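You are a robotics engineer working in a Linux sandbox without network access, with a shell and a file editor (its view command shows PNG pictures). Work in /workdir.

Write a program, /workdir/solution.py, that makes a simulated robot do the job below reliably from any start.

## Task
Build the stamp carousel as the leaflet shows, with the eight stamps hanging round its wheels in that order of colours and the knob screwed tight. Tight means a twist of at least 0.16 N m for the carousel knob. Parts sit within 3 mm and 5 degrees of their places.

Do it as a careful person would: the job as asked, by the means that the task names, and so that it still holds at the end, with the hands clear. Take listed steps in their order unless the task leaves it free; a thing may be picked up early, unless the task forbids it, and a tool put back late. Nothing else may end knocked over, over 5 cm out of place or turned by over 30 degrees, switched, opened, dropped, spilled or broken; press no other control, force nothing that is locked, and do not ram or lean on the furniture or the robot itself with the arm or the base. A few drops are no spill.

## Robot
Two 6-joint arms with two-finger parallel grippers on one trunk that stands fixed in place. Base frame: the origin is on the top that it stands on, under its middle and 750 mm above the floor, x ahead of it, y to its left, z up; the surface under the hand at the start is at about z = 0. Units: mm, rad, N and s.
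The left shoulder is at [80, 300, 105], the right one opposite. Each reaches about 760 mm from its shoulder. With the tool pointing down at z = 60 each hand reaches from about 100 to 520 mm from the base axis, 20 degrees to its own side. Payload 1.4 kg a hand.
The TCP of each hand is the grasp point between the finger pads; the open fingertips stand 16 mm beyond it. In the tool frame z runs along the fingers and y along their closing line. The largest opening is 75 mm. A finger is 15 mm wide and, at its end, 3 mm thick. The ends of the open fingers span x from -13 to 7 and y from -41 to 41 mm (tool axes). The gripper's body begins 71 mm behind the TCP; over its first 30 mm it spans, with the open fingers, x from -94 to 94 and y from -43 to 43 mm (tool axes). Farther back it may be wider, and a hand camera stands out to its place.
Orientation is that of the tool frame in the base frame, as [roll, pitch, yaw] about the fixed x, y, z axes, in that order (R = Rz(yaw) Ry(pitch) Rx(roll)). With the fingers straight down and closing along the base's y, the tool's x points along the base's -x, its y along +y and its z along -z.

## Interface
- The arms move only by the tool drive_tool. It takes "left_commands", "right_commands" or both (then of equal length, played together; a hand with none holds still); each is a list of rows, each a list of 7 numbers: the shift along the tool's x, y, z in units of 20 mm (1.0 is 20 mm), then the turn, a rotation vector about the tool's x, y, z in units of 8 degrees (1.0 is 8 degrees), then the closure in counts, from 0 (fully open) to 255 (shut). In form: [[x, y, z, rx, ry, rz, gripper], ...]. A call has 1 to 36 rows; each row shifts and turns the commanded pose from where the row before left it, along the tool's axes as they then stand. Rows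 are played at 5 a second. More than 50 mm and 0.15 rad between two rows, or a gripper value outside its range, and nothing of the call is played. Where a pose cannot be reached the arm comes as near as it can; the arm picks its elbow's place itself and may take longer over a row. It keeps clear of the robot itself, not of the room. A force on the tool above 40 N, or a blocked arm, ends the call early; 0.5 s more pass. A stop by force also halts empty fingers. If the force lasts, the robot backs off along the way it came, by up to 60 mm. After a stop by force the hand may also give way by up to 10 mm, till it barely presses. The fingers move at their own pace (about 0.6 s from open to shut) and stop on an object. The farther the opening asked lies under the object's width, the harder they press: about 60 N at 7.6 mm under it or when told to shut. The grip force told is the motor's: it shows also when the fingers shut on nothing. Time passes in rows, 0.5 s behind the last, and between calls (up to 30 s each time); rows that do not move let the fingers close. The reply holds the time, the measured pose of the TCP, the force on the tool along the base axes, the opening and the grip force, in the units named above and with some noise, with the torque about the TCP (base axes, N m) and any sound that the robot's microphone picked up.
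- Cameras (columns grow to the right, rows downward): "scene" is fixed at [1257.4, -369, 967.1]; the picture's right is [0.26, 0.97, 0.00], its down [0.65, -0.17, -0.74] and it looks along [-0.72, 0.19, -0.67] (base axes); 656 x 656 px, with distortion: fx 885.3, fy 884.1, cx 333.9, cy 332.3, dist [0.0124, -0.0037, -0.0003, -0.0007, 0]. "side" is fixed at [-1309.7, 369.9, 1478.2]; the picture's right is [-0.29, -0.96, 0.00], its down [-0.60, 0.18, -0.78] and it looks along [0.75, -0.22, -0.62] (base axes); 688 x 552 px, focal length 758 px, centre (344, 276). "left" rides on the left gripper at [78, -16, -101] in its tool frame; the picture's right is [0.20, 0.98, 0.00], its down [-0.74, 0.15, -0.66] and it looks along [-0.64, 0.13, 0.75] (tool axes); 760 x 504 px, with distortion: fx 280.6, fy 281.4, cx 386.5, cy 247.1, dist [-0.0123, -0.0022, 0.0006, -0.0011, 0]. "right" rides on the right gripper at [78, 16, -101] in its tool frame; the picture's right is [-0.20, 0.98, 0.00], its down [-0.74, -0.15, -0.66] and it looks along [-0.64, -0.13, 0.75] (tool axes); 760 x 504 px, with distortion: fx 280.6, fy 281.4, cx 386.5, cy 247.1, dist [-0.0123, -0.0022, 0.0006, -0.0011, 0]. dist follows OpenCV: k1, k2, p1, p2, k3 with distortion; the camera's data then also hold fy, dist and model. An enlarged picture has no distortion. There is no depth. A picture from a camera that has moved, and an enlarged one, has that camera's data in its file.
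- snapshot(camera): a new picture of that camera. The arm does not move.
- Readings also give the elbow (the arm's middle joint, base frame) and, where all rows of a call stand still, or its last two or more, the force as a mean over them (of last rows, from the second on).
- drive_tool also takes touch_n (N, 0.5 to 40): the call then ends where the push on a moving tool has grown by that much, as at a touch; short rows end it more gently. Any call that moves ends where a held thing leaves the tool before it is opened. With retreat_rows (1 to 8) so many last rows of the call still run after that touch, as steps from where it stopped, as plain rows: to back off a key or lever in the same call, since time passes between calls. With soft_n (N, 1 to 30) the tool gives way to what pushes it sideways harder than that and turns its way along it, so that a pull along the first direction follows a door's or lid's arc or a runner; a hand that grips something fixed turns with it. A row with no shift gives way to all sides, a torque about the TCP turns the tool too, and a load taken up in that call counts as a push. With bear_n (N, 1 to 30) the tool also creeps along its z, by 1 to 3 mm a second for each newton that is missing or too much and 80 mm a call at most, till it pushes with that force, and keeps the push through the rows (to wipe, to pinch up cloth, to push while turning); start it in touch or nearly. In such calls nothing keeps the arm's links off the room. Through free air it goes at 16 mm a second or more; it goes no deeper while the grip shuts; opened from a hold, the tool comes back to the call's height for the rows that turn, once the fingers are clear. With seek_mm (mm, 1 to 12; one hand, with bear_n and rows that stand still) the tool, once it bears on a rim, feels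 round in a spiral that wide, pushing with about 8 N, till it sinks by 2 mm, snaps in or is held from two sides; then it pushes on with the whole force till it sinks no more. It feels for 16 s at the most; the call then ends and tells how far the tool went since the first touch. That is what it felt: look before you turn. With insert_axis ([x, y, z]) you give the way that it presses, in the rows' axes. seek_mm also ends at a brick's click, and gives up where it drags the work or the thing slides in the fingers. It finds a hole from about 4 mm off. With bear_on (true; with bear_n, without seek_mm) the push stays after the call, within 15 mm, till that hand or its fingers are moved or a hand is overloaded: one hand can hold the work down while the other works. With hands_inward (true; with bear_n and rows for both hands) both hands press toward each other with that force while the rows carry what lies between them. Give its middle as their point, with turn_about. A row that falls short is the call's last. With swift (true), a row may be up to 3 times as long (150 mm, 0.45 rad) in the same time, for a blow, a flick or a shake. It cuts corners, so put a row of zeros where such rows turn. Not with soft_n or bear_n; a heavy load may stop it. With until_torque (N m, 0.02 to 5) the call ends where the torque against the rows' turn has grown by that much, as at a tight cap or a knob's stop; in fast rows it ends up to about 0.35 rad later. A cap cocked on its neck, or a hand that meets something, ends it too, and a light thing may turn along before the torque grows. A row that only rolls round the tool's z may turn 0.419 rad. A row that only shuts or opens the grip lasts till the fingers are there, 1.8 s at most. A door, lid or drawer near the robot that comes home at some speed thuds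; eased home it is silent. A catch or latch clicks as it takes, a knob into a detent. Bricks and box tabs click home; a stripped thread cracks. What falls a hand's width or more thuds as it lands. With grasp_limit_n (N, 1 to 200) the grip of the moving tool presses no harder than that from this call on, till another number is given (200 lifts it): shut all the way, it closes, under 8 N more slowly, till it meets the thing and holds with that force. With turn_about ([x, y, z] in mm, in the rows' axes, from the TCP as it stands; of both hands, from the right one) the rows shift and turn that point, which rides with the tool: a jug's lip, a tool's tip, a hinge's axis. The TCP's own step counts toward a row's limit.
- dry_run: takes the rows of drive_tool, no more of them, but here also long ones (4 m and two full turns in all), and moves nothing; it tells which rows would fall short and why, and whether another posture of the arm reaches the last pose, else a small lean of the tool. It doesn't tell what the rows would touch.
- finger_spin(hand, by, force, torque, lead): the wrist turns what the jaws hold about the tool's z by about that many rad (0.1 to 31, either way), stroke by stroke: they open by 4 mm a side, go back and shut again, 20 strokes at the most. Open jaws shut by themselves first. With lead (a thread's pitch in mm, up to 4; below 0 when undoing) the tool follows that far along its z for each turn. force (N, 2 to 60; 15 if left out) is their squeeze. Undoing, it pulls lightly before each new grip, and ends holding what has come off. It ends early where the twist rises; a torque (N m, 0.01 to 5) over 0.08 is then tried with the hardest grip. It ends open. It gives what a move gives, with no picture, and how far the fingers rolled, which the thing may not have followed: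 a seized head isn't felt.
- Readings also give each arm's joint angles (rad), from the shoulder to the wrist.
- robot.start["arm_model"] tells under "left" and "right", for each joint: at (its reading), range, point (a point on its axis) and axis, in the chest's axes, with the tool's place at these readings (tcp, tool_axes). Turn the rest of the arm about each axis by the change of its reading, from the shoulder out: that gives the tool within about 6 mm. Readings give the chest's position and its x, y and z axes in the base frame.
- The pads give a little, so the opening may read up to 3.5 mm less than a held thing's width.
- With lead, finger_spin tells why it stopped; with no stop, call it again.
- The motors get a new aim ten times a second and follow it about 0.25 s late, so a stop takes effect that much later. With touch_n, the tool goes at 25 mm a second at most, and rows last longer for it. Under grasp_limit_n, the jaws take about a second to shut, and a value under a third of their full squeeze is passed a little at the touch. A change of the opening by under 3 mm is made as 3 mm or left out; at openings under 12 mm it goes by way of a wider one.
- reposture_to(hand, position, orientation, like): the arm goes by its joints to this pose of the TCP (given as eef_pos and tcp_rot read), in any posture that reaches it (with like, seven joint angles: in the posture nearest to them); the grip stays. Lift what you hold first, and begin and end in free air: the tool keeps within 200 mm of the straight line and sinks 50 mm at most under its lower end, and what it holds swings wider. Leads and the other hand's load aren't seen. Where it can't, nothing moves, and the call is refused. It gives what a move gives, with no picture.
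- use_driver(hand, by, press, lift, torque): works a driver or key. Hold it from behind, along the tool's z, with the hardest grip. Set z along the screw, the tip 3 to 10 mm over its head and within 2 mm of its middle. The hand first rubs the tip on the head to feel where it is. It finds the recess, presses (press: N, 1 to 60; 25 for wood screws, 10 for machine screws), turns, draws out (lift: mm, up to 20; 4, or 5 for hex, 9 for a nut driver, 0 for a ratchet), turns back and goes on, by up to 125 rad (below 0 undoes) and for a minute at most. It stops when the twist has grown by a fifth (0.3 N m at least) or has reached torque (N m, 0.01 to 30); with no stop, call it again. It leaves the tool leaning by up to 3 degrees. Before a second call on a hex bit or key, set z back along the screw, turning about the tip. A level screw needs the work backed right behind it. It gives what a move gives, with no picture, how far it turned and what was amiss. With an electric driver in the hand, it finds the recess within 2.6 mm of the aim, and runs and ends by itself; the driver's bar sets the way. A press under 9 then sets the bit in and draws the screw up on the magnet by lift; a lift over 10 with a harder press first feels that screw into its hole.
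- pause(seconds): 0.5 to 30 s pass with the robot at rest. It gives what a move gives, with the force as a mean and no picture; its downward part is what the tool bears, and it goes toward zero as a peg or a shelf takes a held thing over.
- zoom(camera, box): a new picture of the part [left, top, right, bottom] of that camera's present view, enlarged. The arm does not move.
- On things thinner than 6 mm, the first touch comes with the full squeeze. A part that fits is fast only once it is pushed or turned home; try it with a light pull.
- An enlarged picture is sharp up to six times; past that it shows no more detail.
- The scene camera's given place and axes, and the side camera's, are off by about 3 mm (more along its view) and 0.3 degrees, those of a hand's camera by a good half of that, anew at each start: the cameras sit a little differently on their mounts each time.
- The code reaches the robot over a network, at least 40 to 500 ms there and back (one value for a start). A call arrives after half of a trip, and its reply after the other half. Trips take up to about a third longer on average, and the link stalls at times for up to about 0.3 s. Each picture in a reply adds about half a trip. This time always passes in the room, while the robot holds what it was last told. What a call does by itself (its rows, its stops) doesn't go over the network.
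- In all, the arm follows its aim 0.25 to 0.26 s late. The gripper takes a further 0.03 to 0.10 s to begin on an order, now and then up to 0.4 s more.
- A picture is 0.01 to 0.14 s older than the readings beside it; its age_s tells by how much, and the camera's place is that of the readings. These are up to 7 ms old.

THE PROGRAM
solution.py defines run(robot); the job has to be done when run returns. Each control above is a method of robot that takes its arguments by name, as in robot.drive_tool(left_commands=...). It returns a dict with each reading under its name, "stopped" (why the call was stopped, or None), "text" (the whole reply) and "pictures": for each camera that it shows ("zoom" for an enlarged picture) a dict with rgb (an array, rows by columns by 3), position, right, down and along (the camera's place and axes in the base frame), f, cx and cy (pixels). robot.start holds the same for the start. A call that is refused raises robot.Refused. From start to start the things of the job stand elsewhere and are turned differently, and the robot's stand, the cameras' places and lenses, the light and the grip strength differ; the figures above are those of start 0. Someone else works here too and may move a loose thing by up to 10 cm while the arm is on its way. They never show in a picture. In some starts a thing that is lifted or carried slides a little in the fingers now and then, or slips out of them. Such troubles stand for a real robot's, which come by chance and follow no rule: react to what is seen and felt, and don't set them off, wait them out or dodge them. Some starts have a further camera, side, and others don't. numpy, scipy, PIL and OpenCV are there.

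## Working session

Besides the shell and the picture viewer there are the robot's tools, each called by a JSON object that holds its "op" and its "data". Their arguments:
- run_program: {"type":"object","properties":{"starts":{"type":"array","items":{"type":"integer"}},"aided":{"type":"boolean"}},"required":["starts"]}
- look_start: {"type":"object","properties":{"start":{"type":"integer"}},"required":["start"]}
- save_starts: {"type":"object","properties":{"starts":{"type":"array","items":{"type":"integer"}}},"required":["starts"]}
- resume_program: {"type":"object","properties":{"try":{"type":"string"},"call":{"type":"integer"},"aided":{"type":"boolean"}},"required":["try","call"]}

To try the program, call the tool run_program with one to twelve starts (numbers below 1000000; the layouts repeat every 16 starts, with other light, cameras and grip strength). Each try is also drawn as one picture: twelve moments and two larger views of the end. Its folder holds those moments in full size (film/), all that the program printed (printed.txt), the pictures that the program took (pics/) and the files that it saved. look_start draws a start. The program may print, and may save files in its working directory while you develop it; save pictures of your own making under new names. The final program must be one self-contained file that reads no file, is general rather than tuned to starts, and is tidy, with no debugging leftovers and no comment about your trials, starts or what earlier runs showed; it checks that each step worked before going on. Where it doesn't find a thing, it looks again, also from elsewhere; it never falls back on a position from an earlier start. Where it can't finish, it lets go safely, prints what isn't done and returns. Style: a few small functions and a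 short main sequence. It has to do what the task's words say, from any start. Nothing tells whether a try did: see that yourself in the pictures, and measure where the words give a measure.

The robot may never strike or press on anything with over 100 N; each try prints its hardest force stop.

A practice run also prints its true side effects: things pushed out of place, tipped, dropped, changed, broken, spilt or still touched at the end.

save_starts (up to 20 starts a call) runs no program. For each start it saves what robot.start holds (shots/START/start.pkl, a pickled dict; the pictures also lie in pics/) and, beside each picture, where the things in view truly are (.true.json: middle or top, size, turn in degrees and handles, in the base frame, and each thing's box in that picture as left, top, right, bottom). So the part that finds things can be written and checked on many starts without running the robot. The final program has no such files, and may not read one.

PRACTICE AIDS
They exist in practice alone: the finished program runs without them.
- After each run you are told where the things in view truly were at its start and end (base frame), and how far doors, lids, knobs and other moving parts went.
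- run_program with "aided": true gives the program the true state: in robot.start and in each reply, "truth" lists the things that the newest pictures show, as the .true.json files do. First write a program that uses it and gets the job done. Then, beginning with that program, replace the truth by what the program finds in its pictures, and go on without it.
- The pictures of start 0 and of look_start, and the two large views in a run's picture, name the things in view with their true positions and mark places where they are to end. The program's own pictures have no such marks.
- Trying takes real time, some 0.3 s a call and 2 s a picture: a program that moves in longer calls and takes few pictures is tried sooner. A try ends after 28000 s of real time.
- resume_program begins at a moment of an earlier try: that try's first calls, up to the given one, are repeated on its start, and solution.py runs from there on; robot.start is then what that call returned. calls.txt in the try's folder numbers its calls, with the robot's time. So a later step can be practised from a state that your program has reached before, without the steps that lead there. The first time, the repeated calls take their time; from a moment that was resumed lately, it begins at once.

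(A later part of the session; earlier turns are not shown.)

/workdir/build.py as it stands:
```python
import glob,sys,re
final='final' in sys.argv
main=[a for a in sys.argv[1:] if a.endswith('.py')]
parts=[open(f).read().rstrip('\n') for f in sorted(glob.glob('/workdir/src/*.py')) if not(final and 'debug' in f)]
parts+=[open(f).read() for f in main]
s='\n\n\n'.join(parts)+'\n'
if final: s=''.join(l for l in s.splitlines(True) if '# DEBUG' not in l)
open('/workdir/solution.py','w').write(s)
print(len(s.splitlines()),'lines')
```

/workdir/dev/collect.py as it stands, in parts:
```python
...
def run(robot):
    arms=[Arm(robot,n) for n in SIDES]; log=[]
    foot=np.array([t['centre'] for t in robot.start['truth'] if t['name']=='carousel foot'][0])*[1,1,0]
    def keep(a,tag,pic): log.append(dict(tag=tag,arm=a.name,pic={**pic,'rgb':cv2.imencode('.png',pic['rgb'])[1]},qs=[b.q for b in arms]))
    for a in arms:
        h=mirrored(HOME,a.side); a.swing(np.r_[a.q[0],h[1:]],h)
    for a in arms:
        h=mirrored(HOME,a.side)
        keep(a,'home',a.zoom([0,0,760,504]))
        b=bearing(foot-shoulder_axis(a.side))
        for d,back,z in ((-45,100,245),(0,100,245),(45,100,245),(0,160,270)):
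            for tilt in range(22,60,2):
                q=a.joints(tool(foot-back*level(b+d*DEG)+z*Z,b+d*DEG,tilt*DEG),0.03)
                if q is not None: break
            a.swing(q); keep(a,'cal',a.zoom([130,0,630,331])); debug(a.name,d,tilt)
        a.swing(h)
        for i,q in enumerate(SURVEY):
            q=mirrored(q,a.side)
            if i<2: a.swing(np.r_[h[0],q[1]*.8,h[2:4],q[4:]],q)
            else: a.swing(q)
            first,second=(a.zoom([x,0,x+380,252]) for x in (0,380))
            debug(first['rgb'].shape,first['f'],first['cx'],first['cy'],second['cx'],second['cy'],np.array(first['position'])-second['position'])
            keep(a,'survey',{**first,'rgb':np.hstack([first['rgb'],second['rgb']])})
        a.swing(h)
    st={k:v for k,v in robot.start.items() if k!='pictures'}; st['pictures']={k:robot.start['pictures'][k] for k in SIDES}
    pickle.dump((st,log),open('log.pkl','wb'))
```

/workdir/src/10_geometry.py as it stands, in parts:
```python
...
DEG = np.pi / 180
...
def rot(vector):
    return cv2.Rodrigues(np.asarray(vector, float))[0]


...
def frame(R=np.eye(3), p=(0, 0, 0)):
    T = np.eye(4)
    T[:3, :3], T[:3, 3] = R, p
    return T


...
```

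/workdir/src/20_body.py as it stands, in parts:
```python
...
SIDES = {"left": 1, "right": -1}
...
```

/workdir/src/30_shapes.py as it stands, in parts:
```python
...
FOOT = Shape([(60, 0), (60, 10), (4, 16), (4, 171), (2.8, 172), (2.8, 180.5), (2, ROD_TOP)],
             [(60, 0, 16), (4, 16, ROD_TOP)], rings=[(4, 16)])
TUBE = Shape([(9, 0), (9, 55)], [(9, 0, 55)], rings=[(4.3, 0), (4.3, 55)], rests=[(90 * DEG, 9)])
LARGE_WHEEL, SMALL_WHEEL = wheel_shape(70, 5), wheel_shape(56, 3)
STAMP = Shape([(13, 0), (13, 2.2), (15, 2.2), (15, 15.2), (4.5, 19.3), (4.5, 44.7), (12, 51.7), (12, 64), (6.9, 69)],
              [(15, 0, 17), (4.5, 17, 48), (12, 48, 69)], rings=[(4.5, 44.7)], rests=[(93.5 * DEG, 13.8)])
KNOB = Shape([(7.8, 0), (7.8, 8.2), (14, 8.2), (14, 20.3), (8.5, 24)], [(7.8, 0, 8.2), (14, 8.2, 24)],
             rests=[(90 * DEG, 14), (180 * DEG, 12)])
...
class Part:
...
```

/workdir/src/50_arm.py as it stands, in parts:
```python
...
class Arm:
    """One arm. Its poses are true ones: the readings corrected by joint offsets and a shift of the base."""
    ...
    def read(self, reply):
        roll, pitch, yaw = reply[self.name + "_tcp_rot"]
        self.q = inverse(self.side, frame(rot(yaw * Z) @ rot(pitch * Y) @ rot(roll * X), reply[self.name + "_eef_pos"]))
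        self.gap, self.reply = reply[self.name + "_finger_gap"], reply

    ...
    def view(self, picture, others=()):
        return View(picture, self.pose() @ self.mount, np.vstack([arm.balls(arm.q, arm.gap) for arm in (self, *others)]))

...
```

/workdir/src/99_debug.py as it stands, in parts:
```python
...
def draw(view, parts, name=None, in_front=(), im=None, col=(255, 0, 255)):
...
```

{"op": "run_program", "data": {"starts": [0], "aided": true}}

```text
start 0: the program ran to its end; ended at 88 s after 60 calls; force stops 0; side effects: none; picture: runs/011_start0/film.png
truly, at the start (base frame, mm): carousel foot middle [353.0, -38.0, 91.0], turned -147.0 degrees; spacer tube middle [177.0, -24.0, 36.0], turned -154.0 degrees; large stamp wheel middle [253.0, 201.0, 19.0], turned -135.0 degrees; urgent stamp middle [462.0, -249.0, 43.0], turned -43.0 degrees; shipped stamp middle [136.0, 45.0, 43.0], turned 147.0 degrees; checked stamp middle [466.0, -341.0, 43.0], turned -43.0 degrees; draft stamp middle [178.0, 85.0, 43.0], turned 43.0 degrees; void stamp middle [51.0, -68.0, 14.0], turned -56.0 degrees; spacer tube middle [636.0, -227.0, 36.0], turned 31.0 degrees; small stamp wheel middle [571.0, -123.0, 19.0], turned 132.0 degrees; filed stamp middle [141.0, -47.0, 43.0], turned -38.0 degrees; received stamp middle [418.0, -297.0, 43.0], turned -43.0 degrees; export stamp middle [510.0, -293.0, 43.0], turned -43.0 degrees; carousel knob middle [620.0, -268.0, 20.0], turned 60.0 degrees; tape roll middle [403.0, 382.0, 24.0], turned -135.0 degrees; right stamp board middle [541.0, -260.0, 12.0], turned -43.0 degrees
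truly, at the end (base frame, mm): carousel foot middle [353.0, -38.0, 91.0], turned -147.0 degrees; spacer tube middle [177.0, -24.0, 36.0], turned -154.0 degrees; large stamp wheel middle [253.0, 201.0, 19.0], turned -135.0 degrees; urgent stamp middle [462.0, -249.0, 43.0], turned -43.0 degrees; shipped stamp middle [136.0, 45.0, 43.0], turned 147.0 degrees; checked stamp middle [466.0, -341.0, 43.0], turned -43.0 degrees; draft stamp middle [178.0, 85.0, 43.0], turned 43.0 degrees; void stamp middle [51.0, -68.0, 14.0], turned -56.0 degrees; spacer tube middle [636.0, -227.0, 36.0], turned 31.0 degrees; small stamp wheel middle [571.0, -123.0, 19.0], turned 132.0 degrees; filed stamp middle [141.0, -47.0, 43.0], turned -38.0 degrees; received stamp middle [418.0, -297.0, 43.0], turned -43.0 degrees; export stamp middle [510.0, -293.0, 43.0], turned -43.0 degrees; carousel knob middle [620.0, -268.0, 20.0], turned 60.0 degrees; left stamp board middle [205.0, 99.0, 12.0], turned -45.0 degrees; tape roll middle [403.0, 382.0, 24.0], turned -135.0 degrees
```

```bash
cd /workdir; d=$(ls -d runs/* | tail -1); cat $d/debug.txt; du -sh $d
```

```text
left -45 38
left 0 22
left 45 38
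left 0 24
(505, 760, 3) 531.4 771.9 494.7 12.1 494.2 [0.  0.1 0.1]
(505, 760, 3) 531.4 771.9 494.7 12.1 494.2 [0. 0. 0.]
(505, 760, 3) 531.4 771.9 494.7 12.1 494.2 [ 0.  -0.1  0. ]
(505, 760, 3) 531.4 771.9 494.7 12.1 494.2 [ 0.1 -0.1  0. ]
(505, 760, 3) 531.4 771.9 494.7 12.1 494.2 [0. 0. 0.]
(505, 760, 3) 531.4 771.9 494.7 12.1 494.2 [-0.1  0.4 -0.1]
right -45 38
right 0 22
right 45 38
right 0 26
(505, 760, 3) 531.4 771.9 494.7 12.1 494.2 [ 0.  -0.1  0. ]
(505, 760, 3) 531.4 771.9 494.7 12.1 494.2 [0. 0. 0.]
(505, 760, 3) 531.4 771.9 494.7 12.1 494.2 [0. 0. 0.]
(505, 760, 3) 531.4 771.9 494.7 12.1 494.2 [0. 0. 0.]
(505, 760, 3) 531.4 771.9 494.7 12.1 494.2 [0.  0.  0.1]
(505, 760, 3) 531.4 771.9 494.7 12.1 494.2 [ 0.   0.  -0.1]
41M	runs/011_start0
```

```bash
cd /workdir; cat > dev/off.py <<'E'
import sys,glob,json,os
os.environ['OMP_NUM_THREADS']=os.environ['OPENBLAS_NUM_THREADS']='1'
for f in sorted(glob.glob('/workdir/src/*.py')): exec(compile(open(f).read(),f,'exec'))
cv2.setNumThreads(1)
NAMES=dict(void='black',draft='yellow',checked='green',shipped='blue',urgent='red',export='purple',received='white',filed='orange')
def true_parts(things):
    out=[]
    for t in things:
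        n=t['name']; sh={'carousel foot':FOOT,'spacer tube':TUBE,'large stamp wheel':LARGE_WHEEL,'small stamp wheel':SMALL_WHEEL,'carousel knob':KNOB}.get(n,STAMP if n.endswith('stamp') else None)
        if sh is None: continue
        R=rot((t['yaw']-90*bool(sh.slots))*DEG*Z)@rot(t['tilt']*DEG*X)
        out.append(Part(sh,frame(R,t['centre']-R[:,2]*sh.height/2),NAMES.get(n.split()[0],n)))
    return out
def layout(s):
    th={}
    for f in glob.glob(f'/workdir/shots/{s%16}/pics/*.true.json'):
        for t in json.load(open(f))['things']: th[(t['name'],tuple(t['centre']))]=t
    return true_parts(th.values())
class Fake:
    def __init__(s,st): s.start=st
def load(run):
    st,log=pickle.load(open(run+'/log.pkl','rb'))
    for e in log: e['pic']['rgb']=cv2.imdecode(e['pic']['rgb'],1)
    arms={n:Arm(Fake(st),n) for n in SIDES}
    return arms,log
def view_of(arms,e):
    for a,q in zip(arms.values(),e['qs']): a.q=q
    a=arms[e['arm']]; return a.view(e['pic'],[b for b in arms.values() if b is not a])
def sheet(ims,cols,w,out='/tmp/m.jpg'):
    ims=[cv2.resize(i,(w,int(i.shape[0]*w/i.shape[1])),interpolation=cv2.INTER_AREA) for i in ims]; h=max(i.shape[0] for i in ims)
    S=np.zeros((h*-(-len(ims)//cols),w*cols,3),np.uint8)
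    for k,i in enumerate(ims): S[k//cols*h:k//cols*h+i.shape[0],k%cols*w:k%cols*w+w]=i
    cv2.imwrite(out,S,[1,88])
E
cd dev; python3 - <<'E'
from off import *
arms,log=load('../runs/011_start0'); P=layout(0)
sheet([draw(view_of(arms,e),P) for e in log if e['tag']!='survey'],4,480,'/tmp/m.jpg')
sheet([draw(view_of(arms,e),[]) for e in log if e['tag']=='survey'],2,950,'/tmp/m2.jpg')
E
```

```text
(no output)
```

View /tmp/m.jpg

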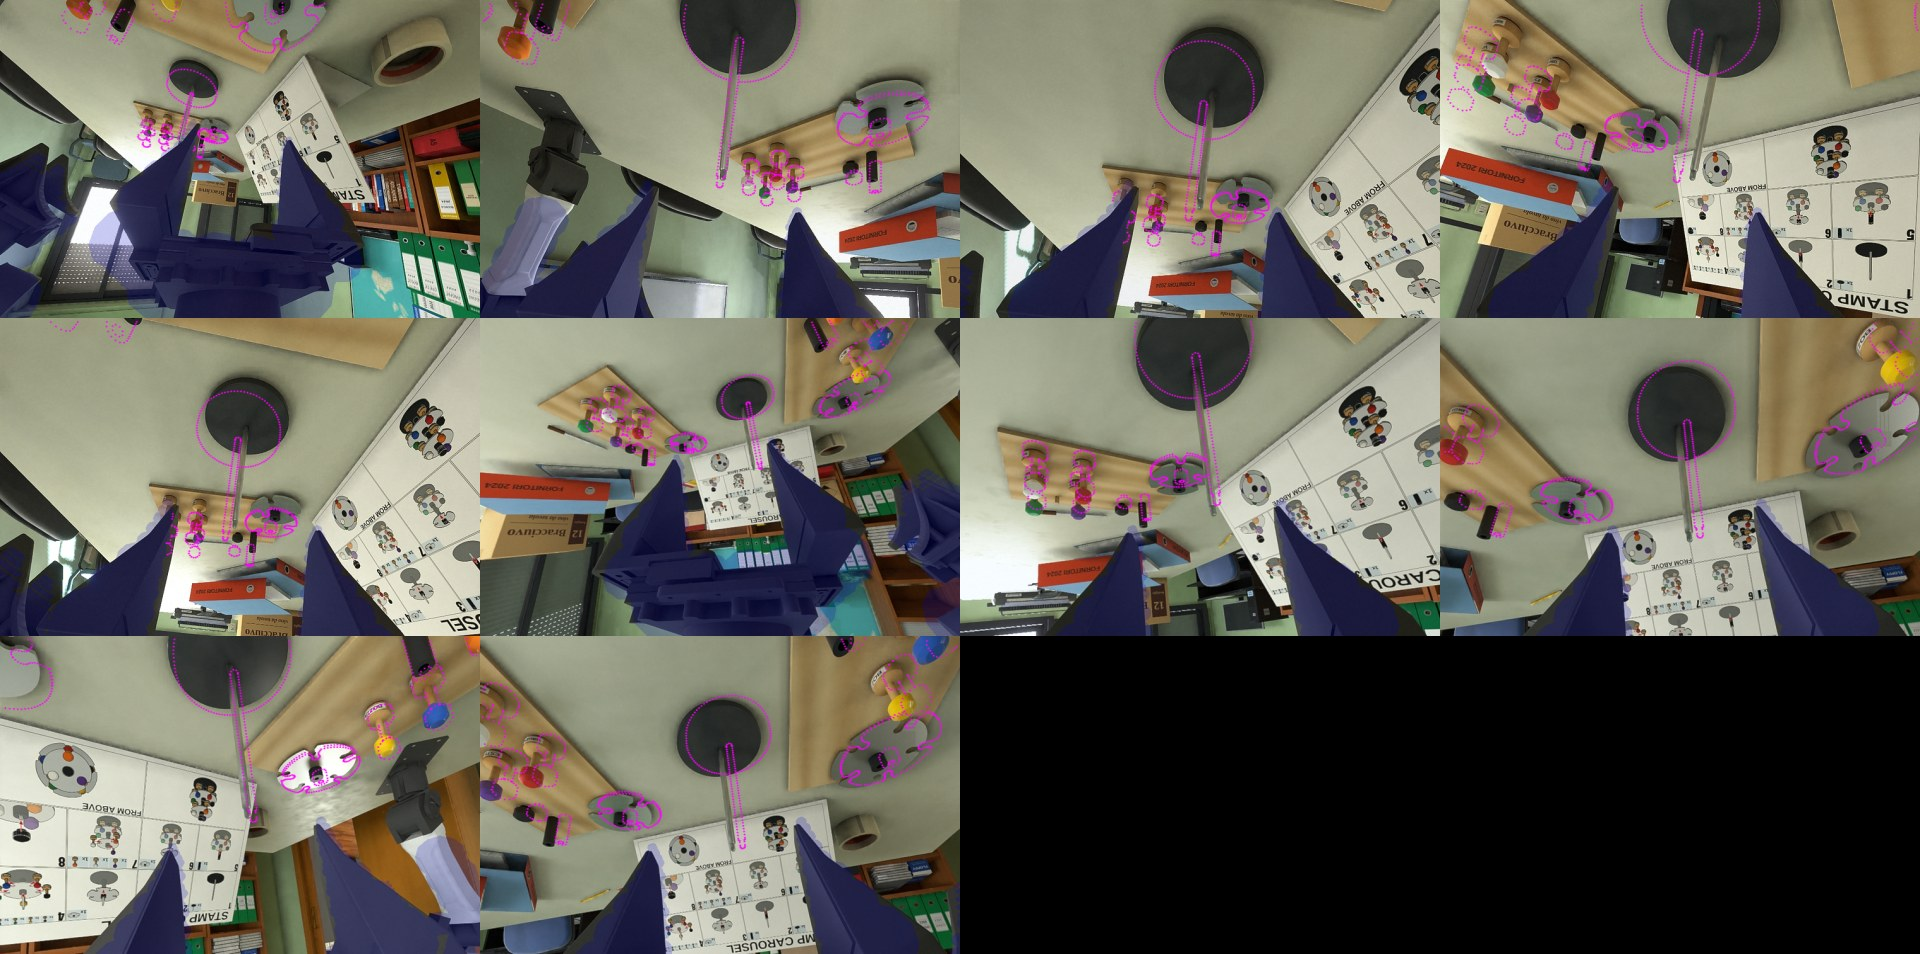

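View /tmp/m2.jpg

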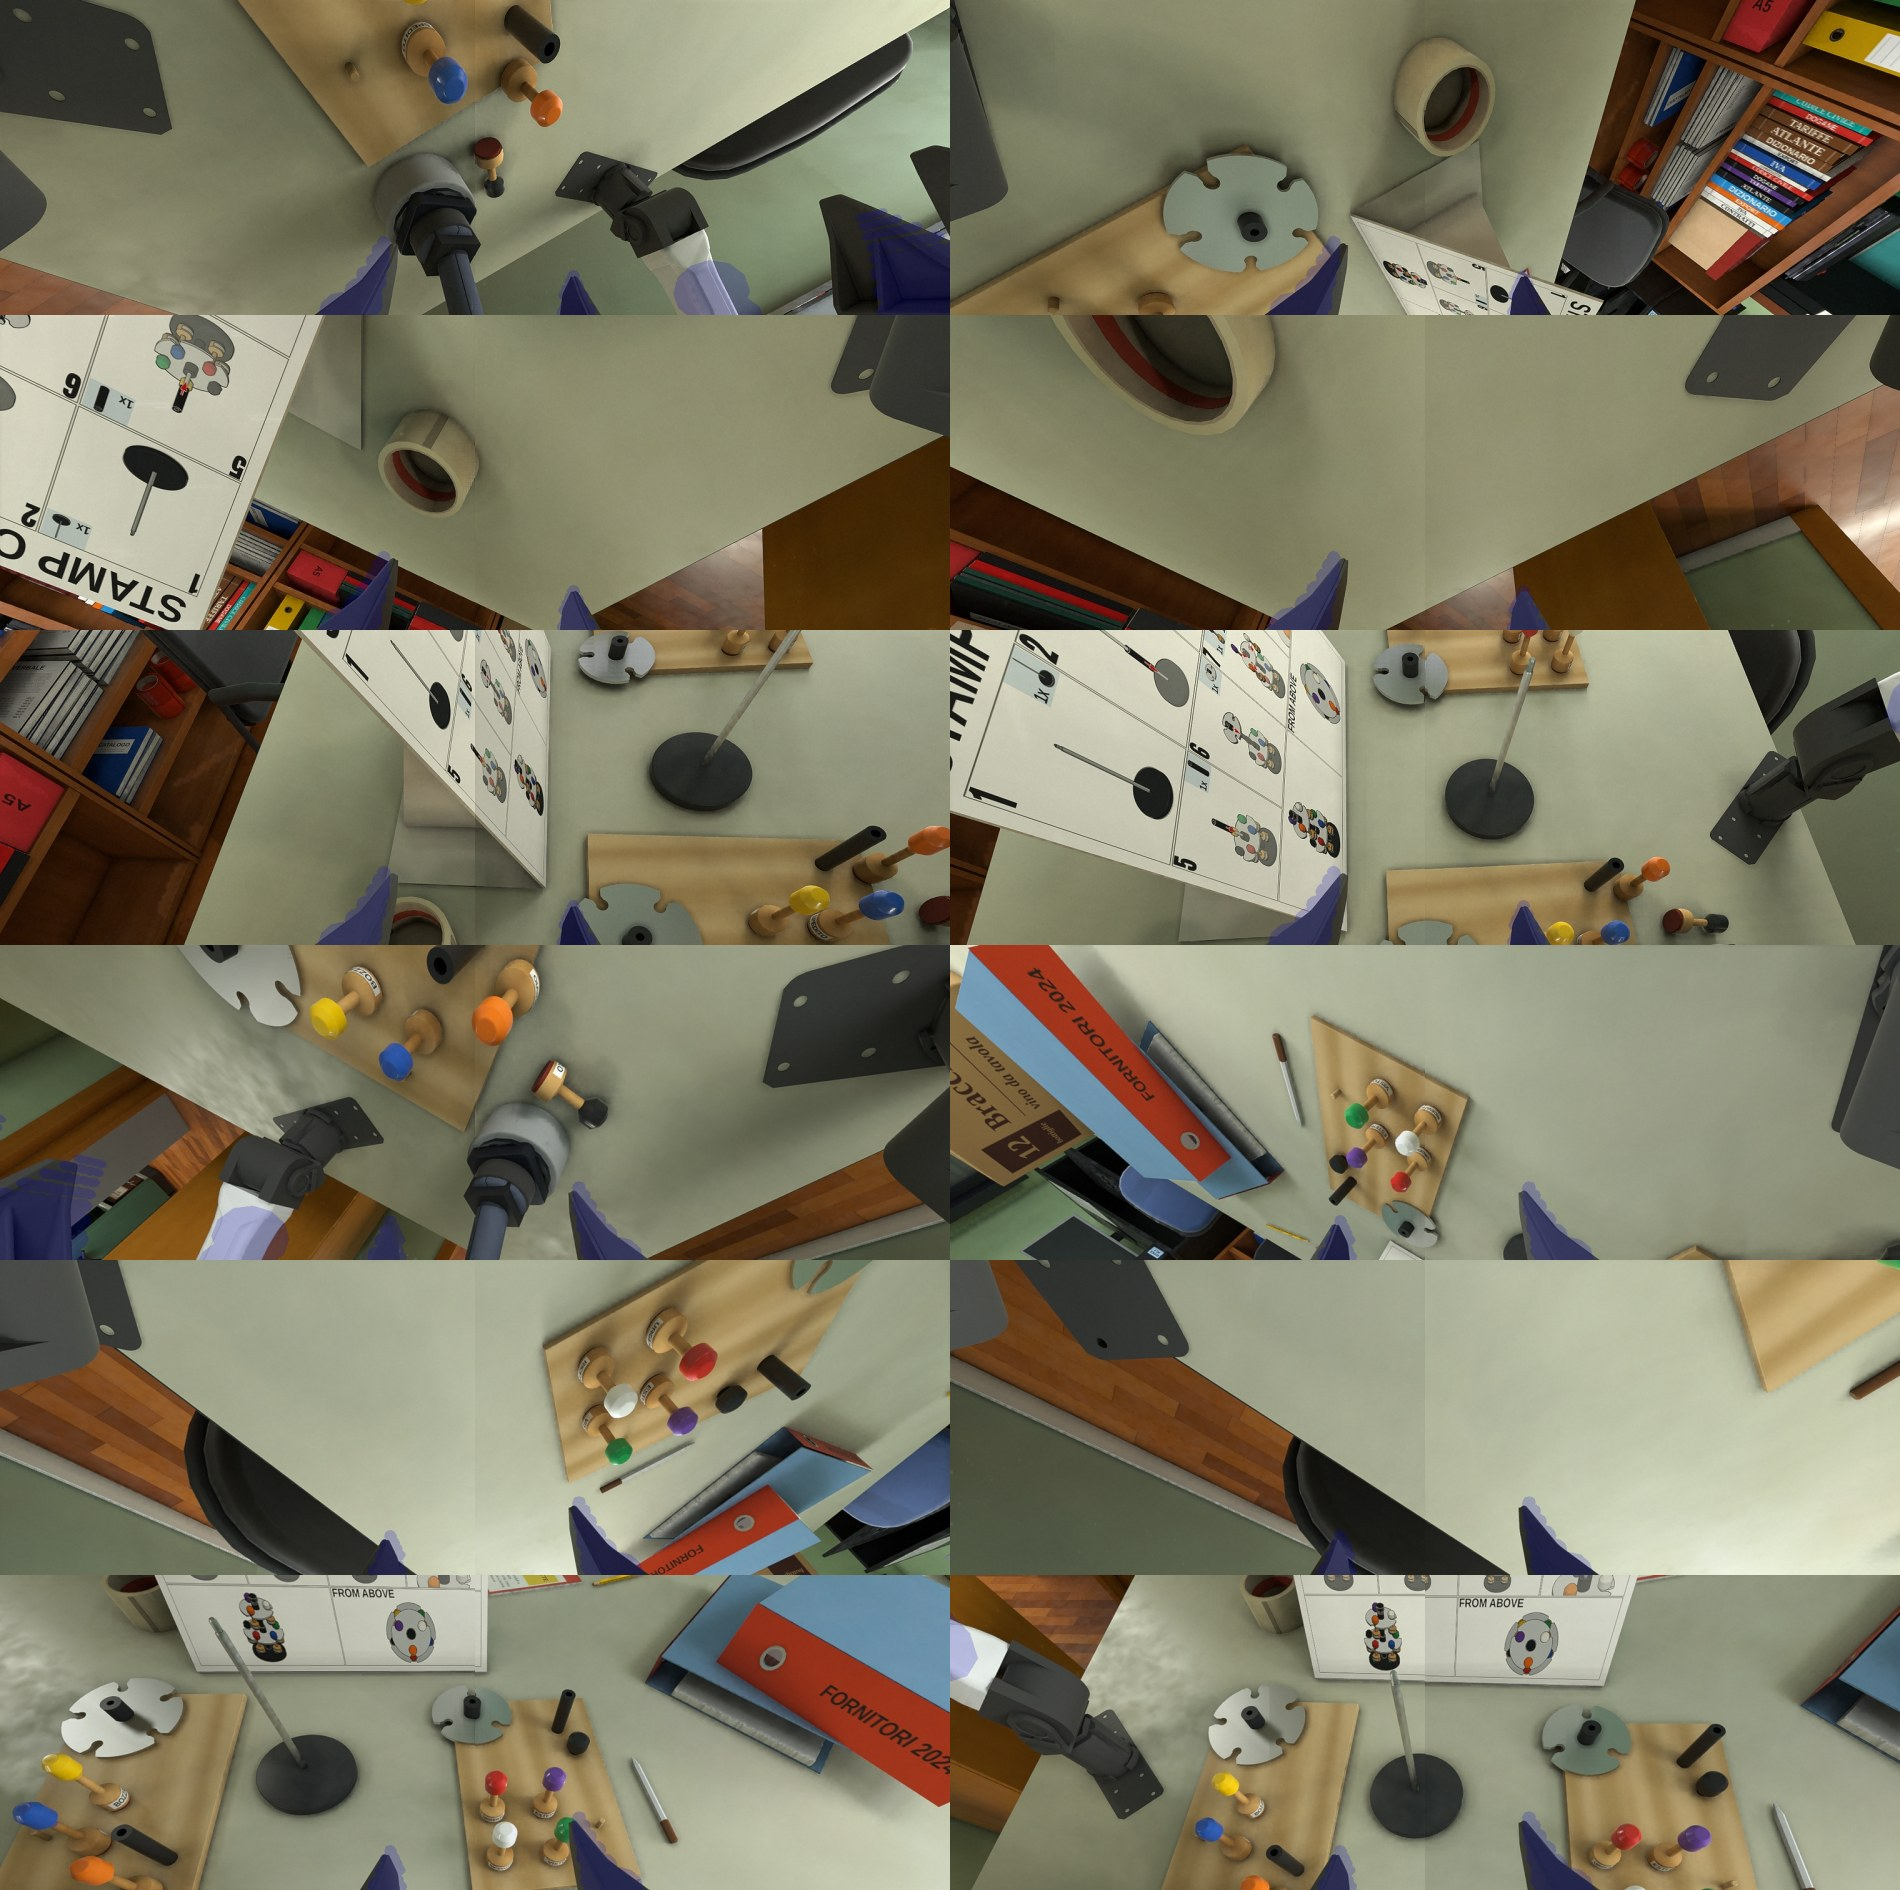

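```bash
cd /workdir; sed -i 's/for d,back,z in ((-45,100,245),(0,100,245),(45,100,245),(0,160,270)):/for d,back,z in ((-35,150,235),(0,100,235),(35,150,235)):/; s/^            debug(first.*$//' dev/collect.py; python3 build.py dev/collect.py; python3 -c "print([16*(7*i+3)+i for i in range(1,16)])"
```

```text
599 lines
[161, 274, 387, 500, 613, 726, 839, 952, 1065, 1178, 1291, 1404, 1517, 1630, 1743]
```

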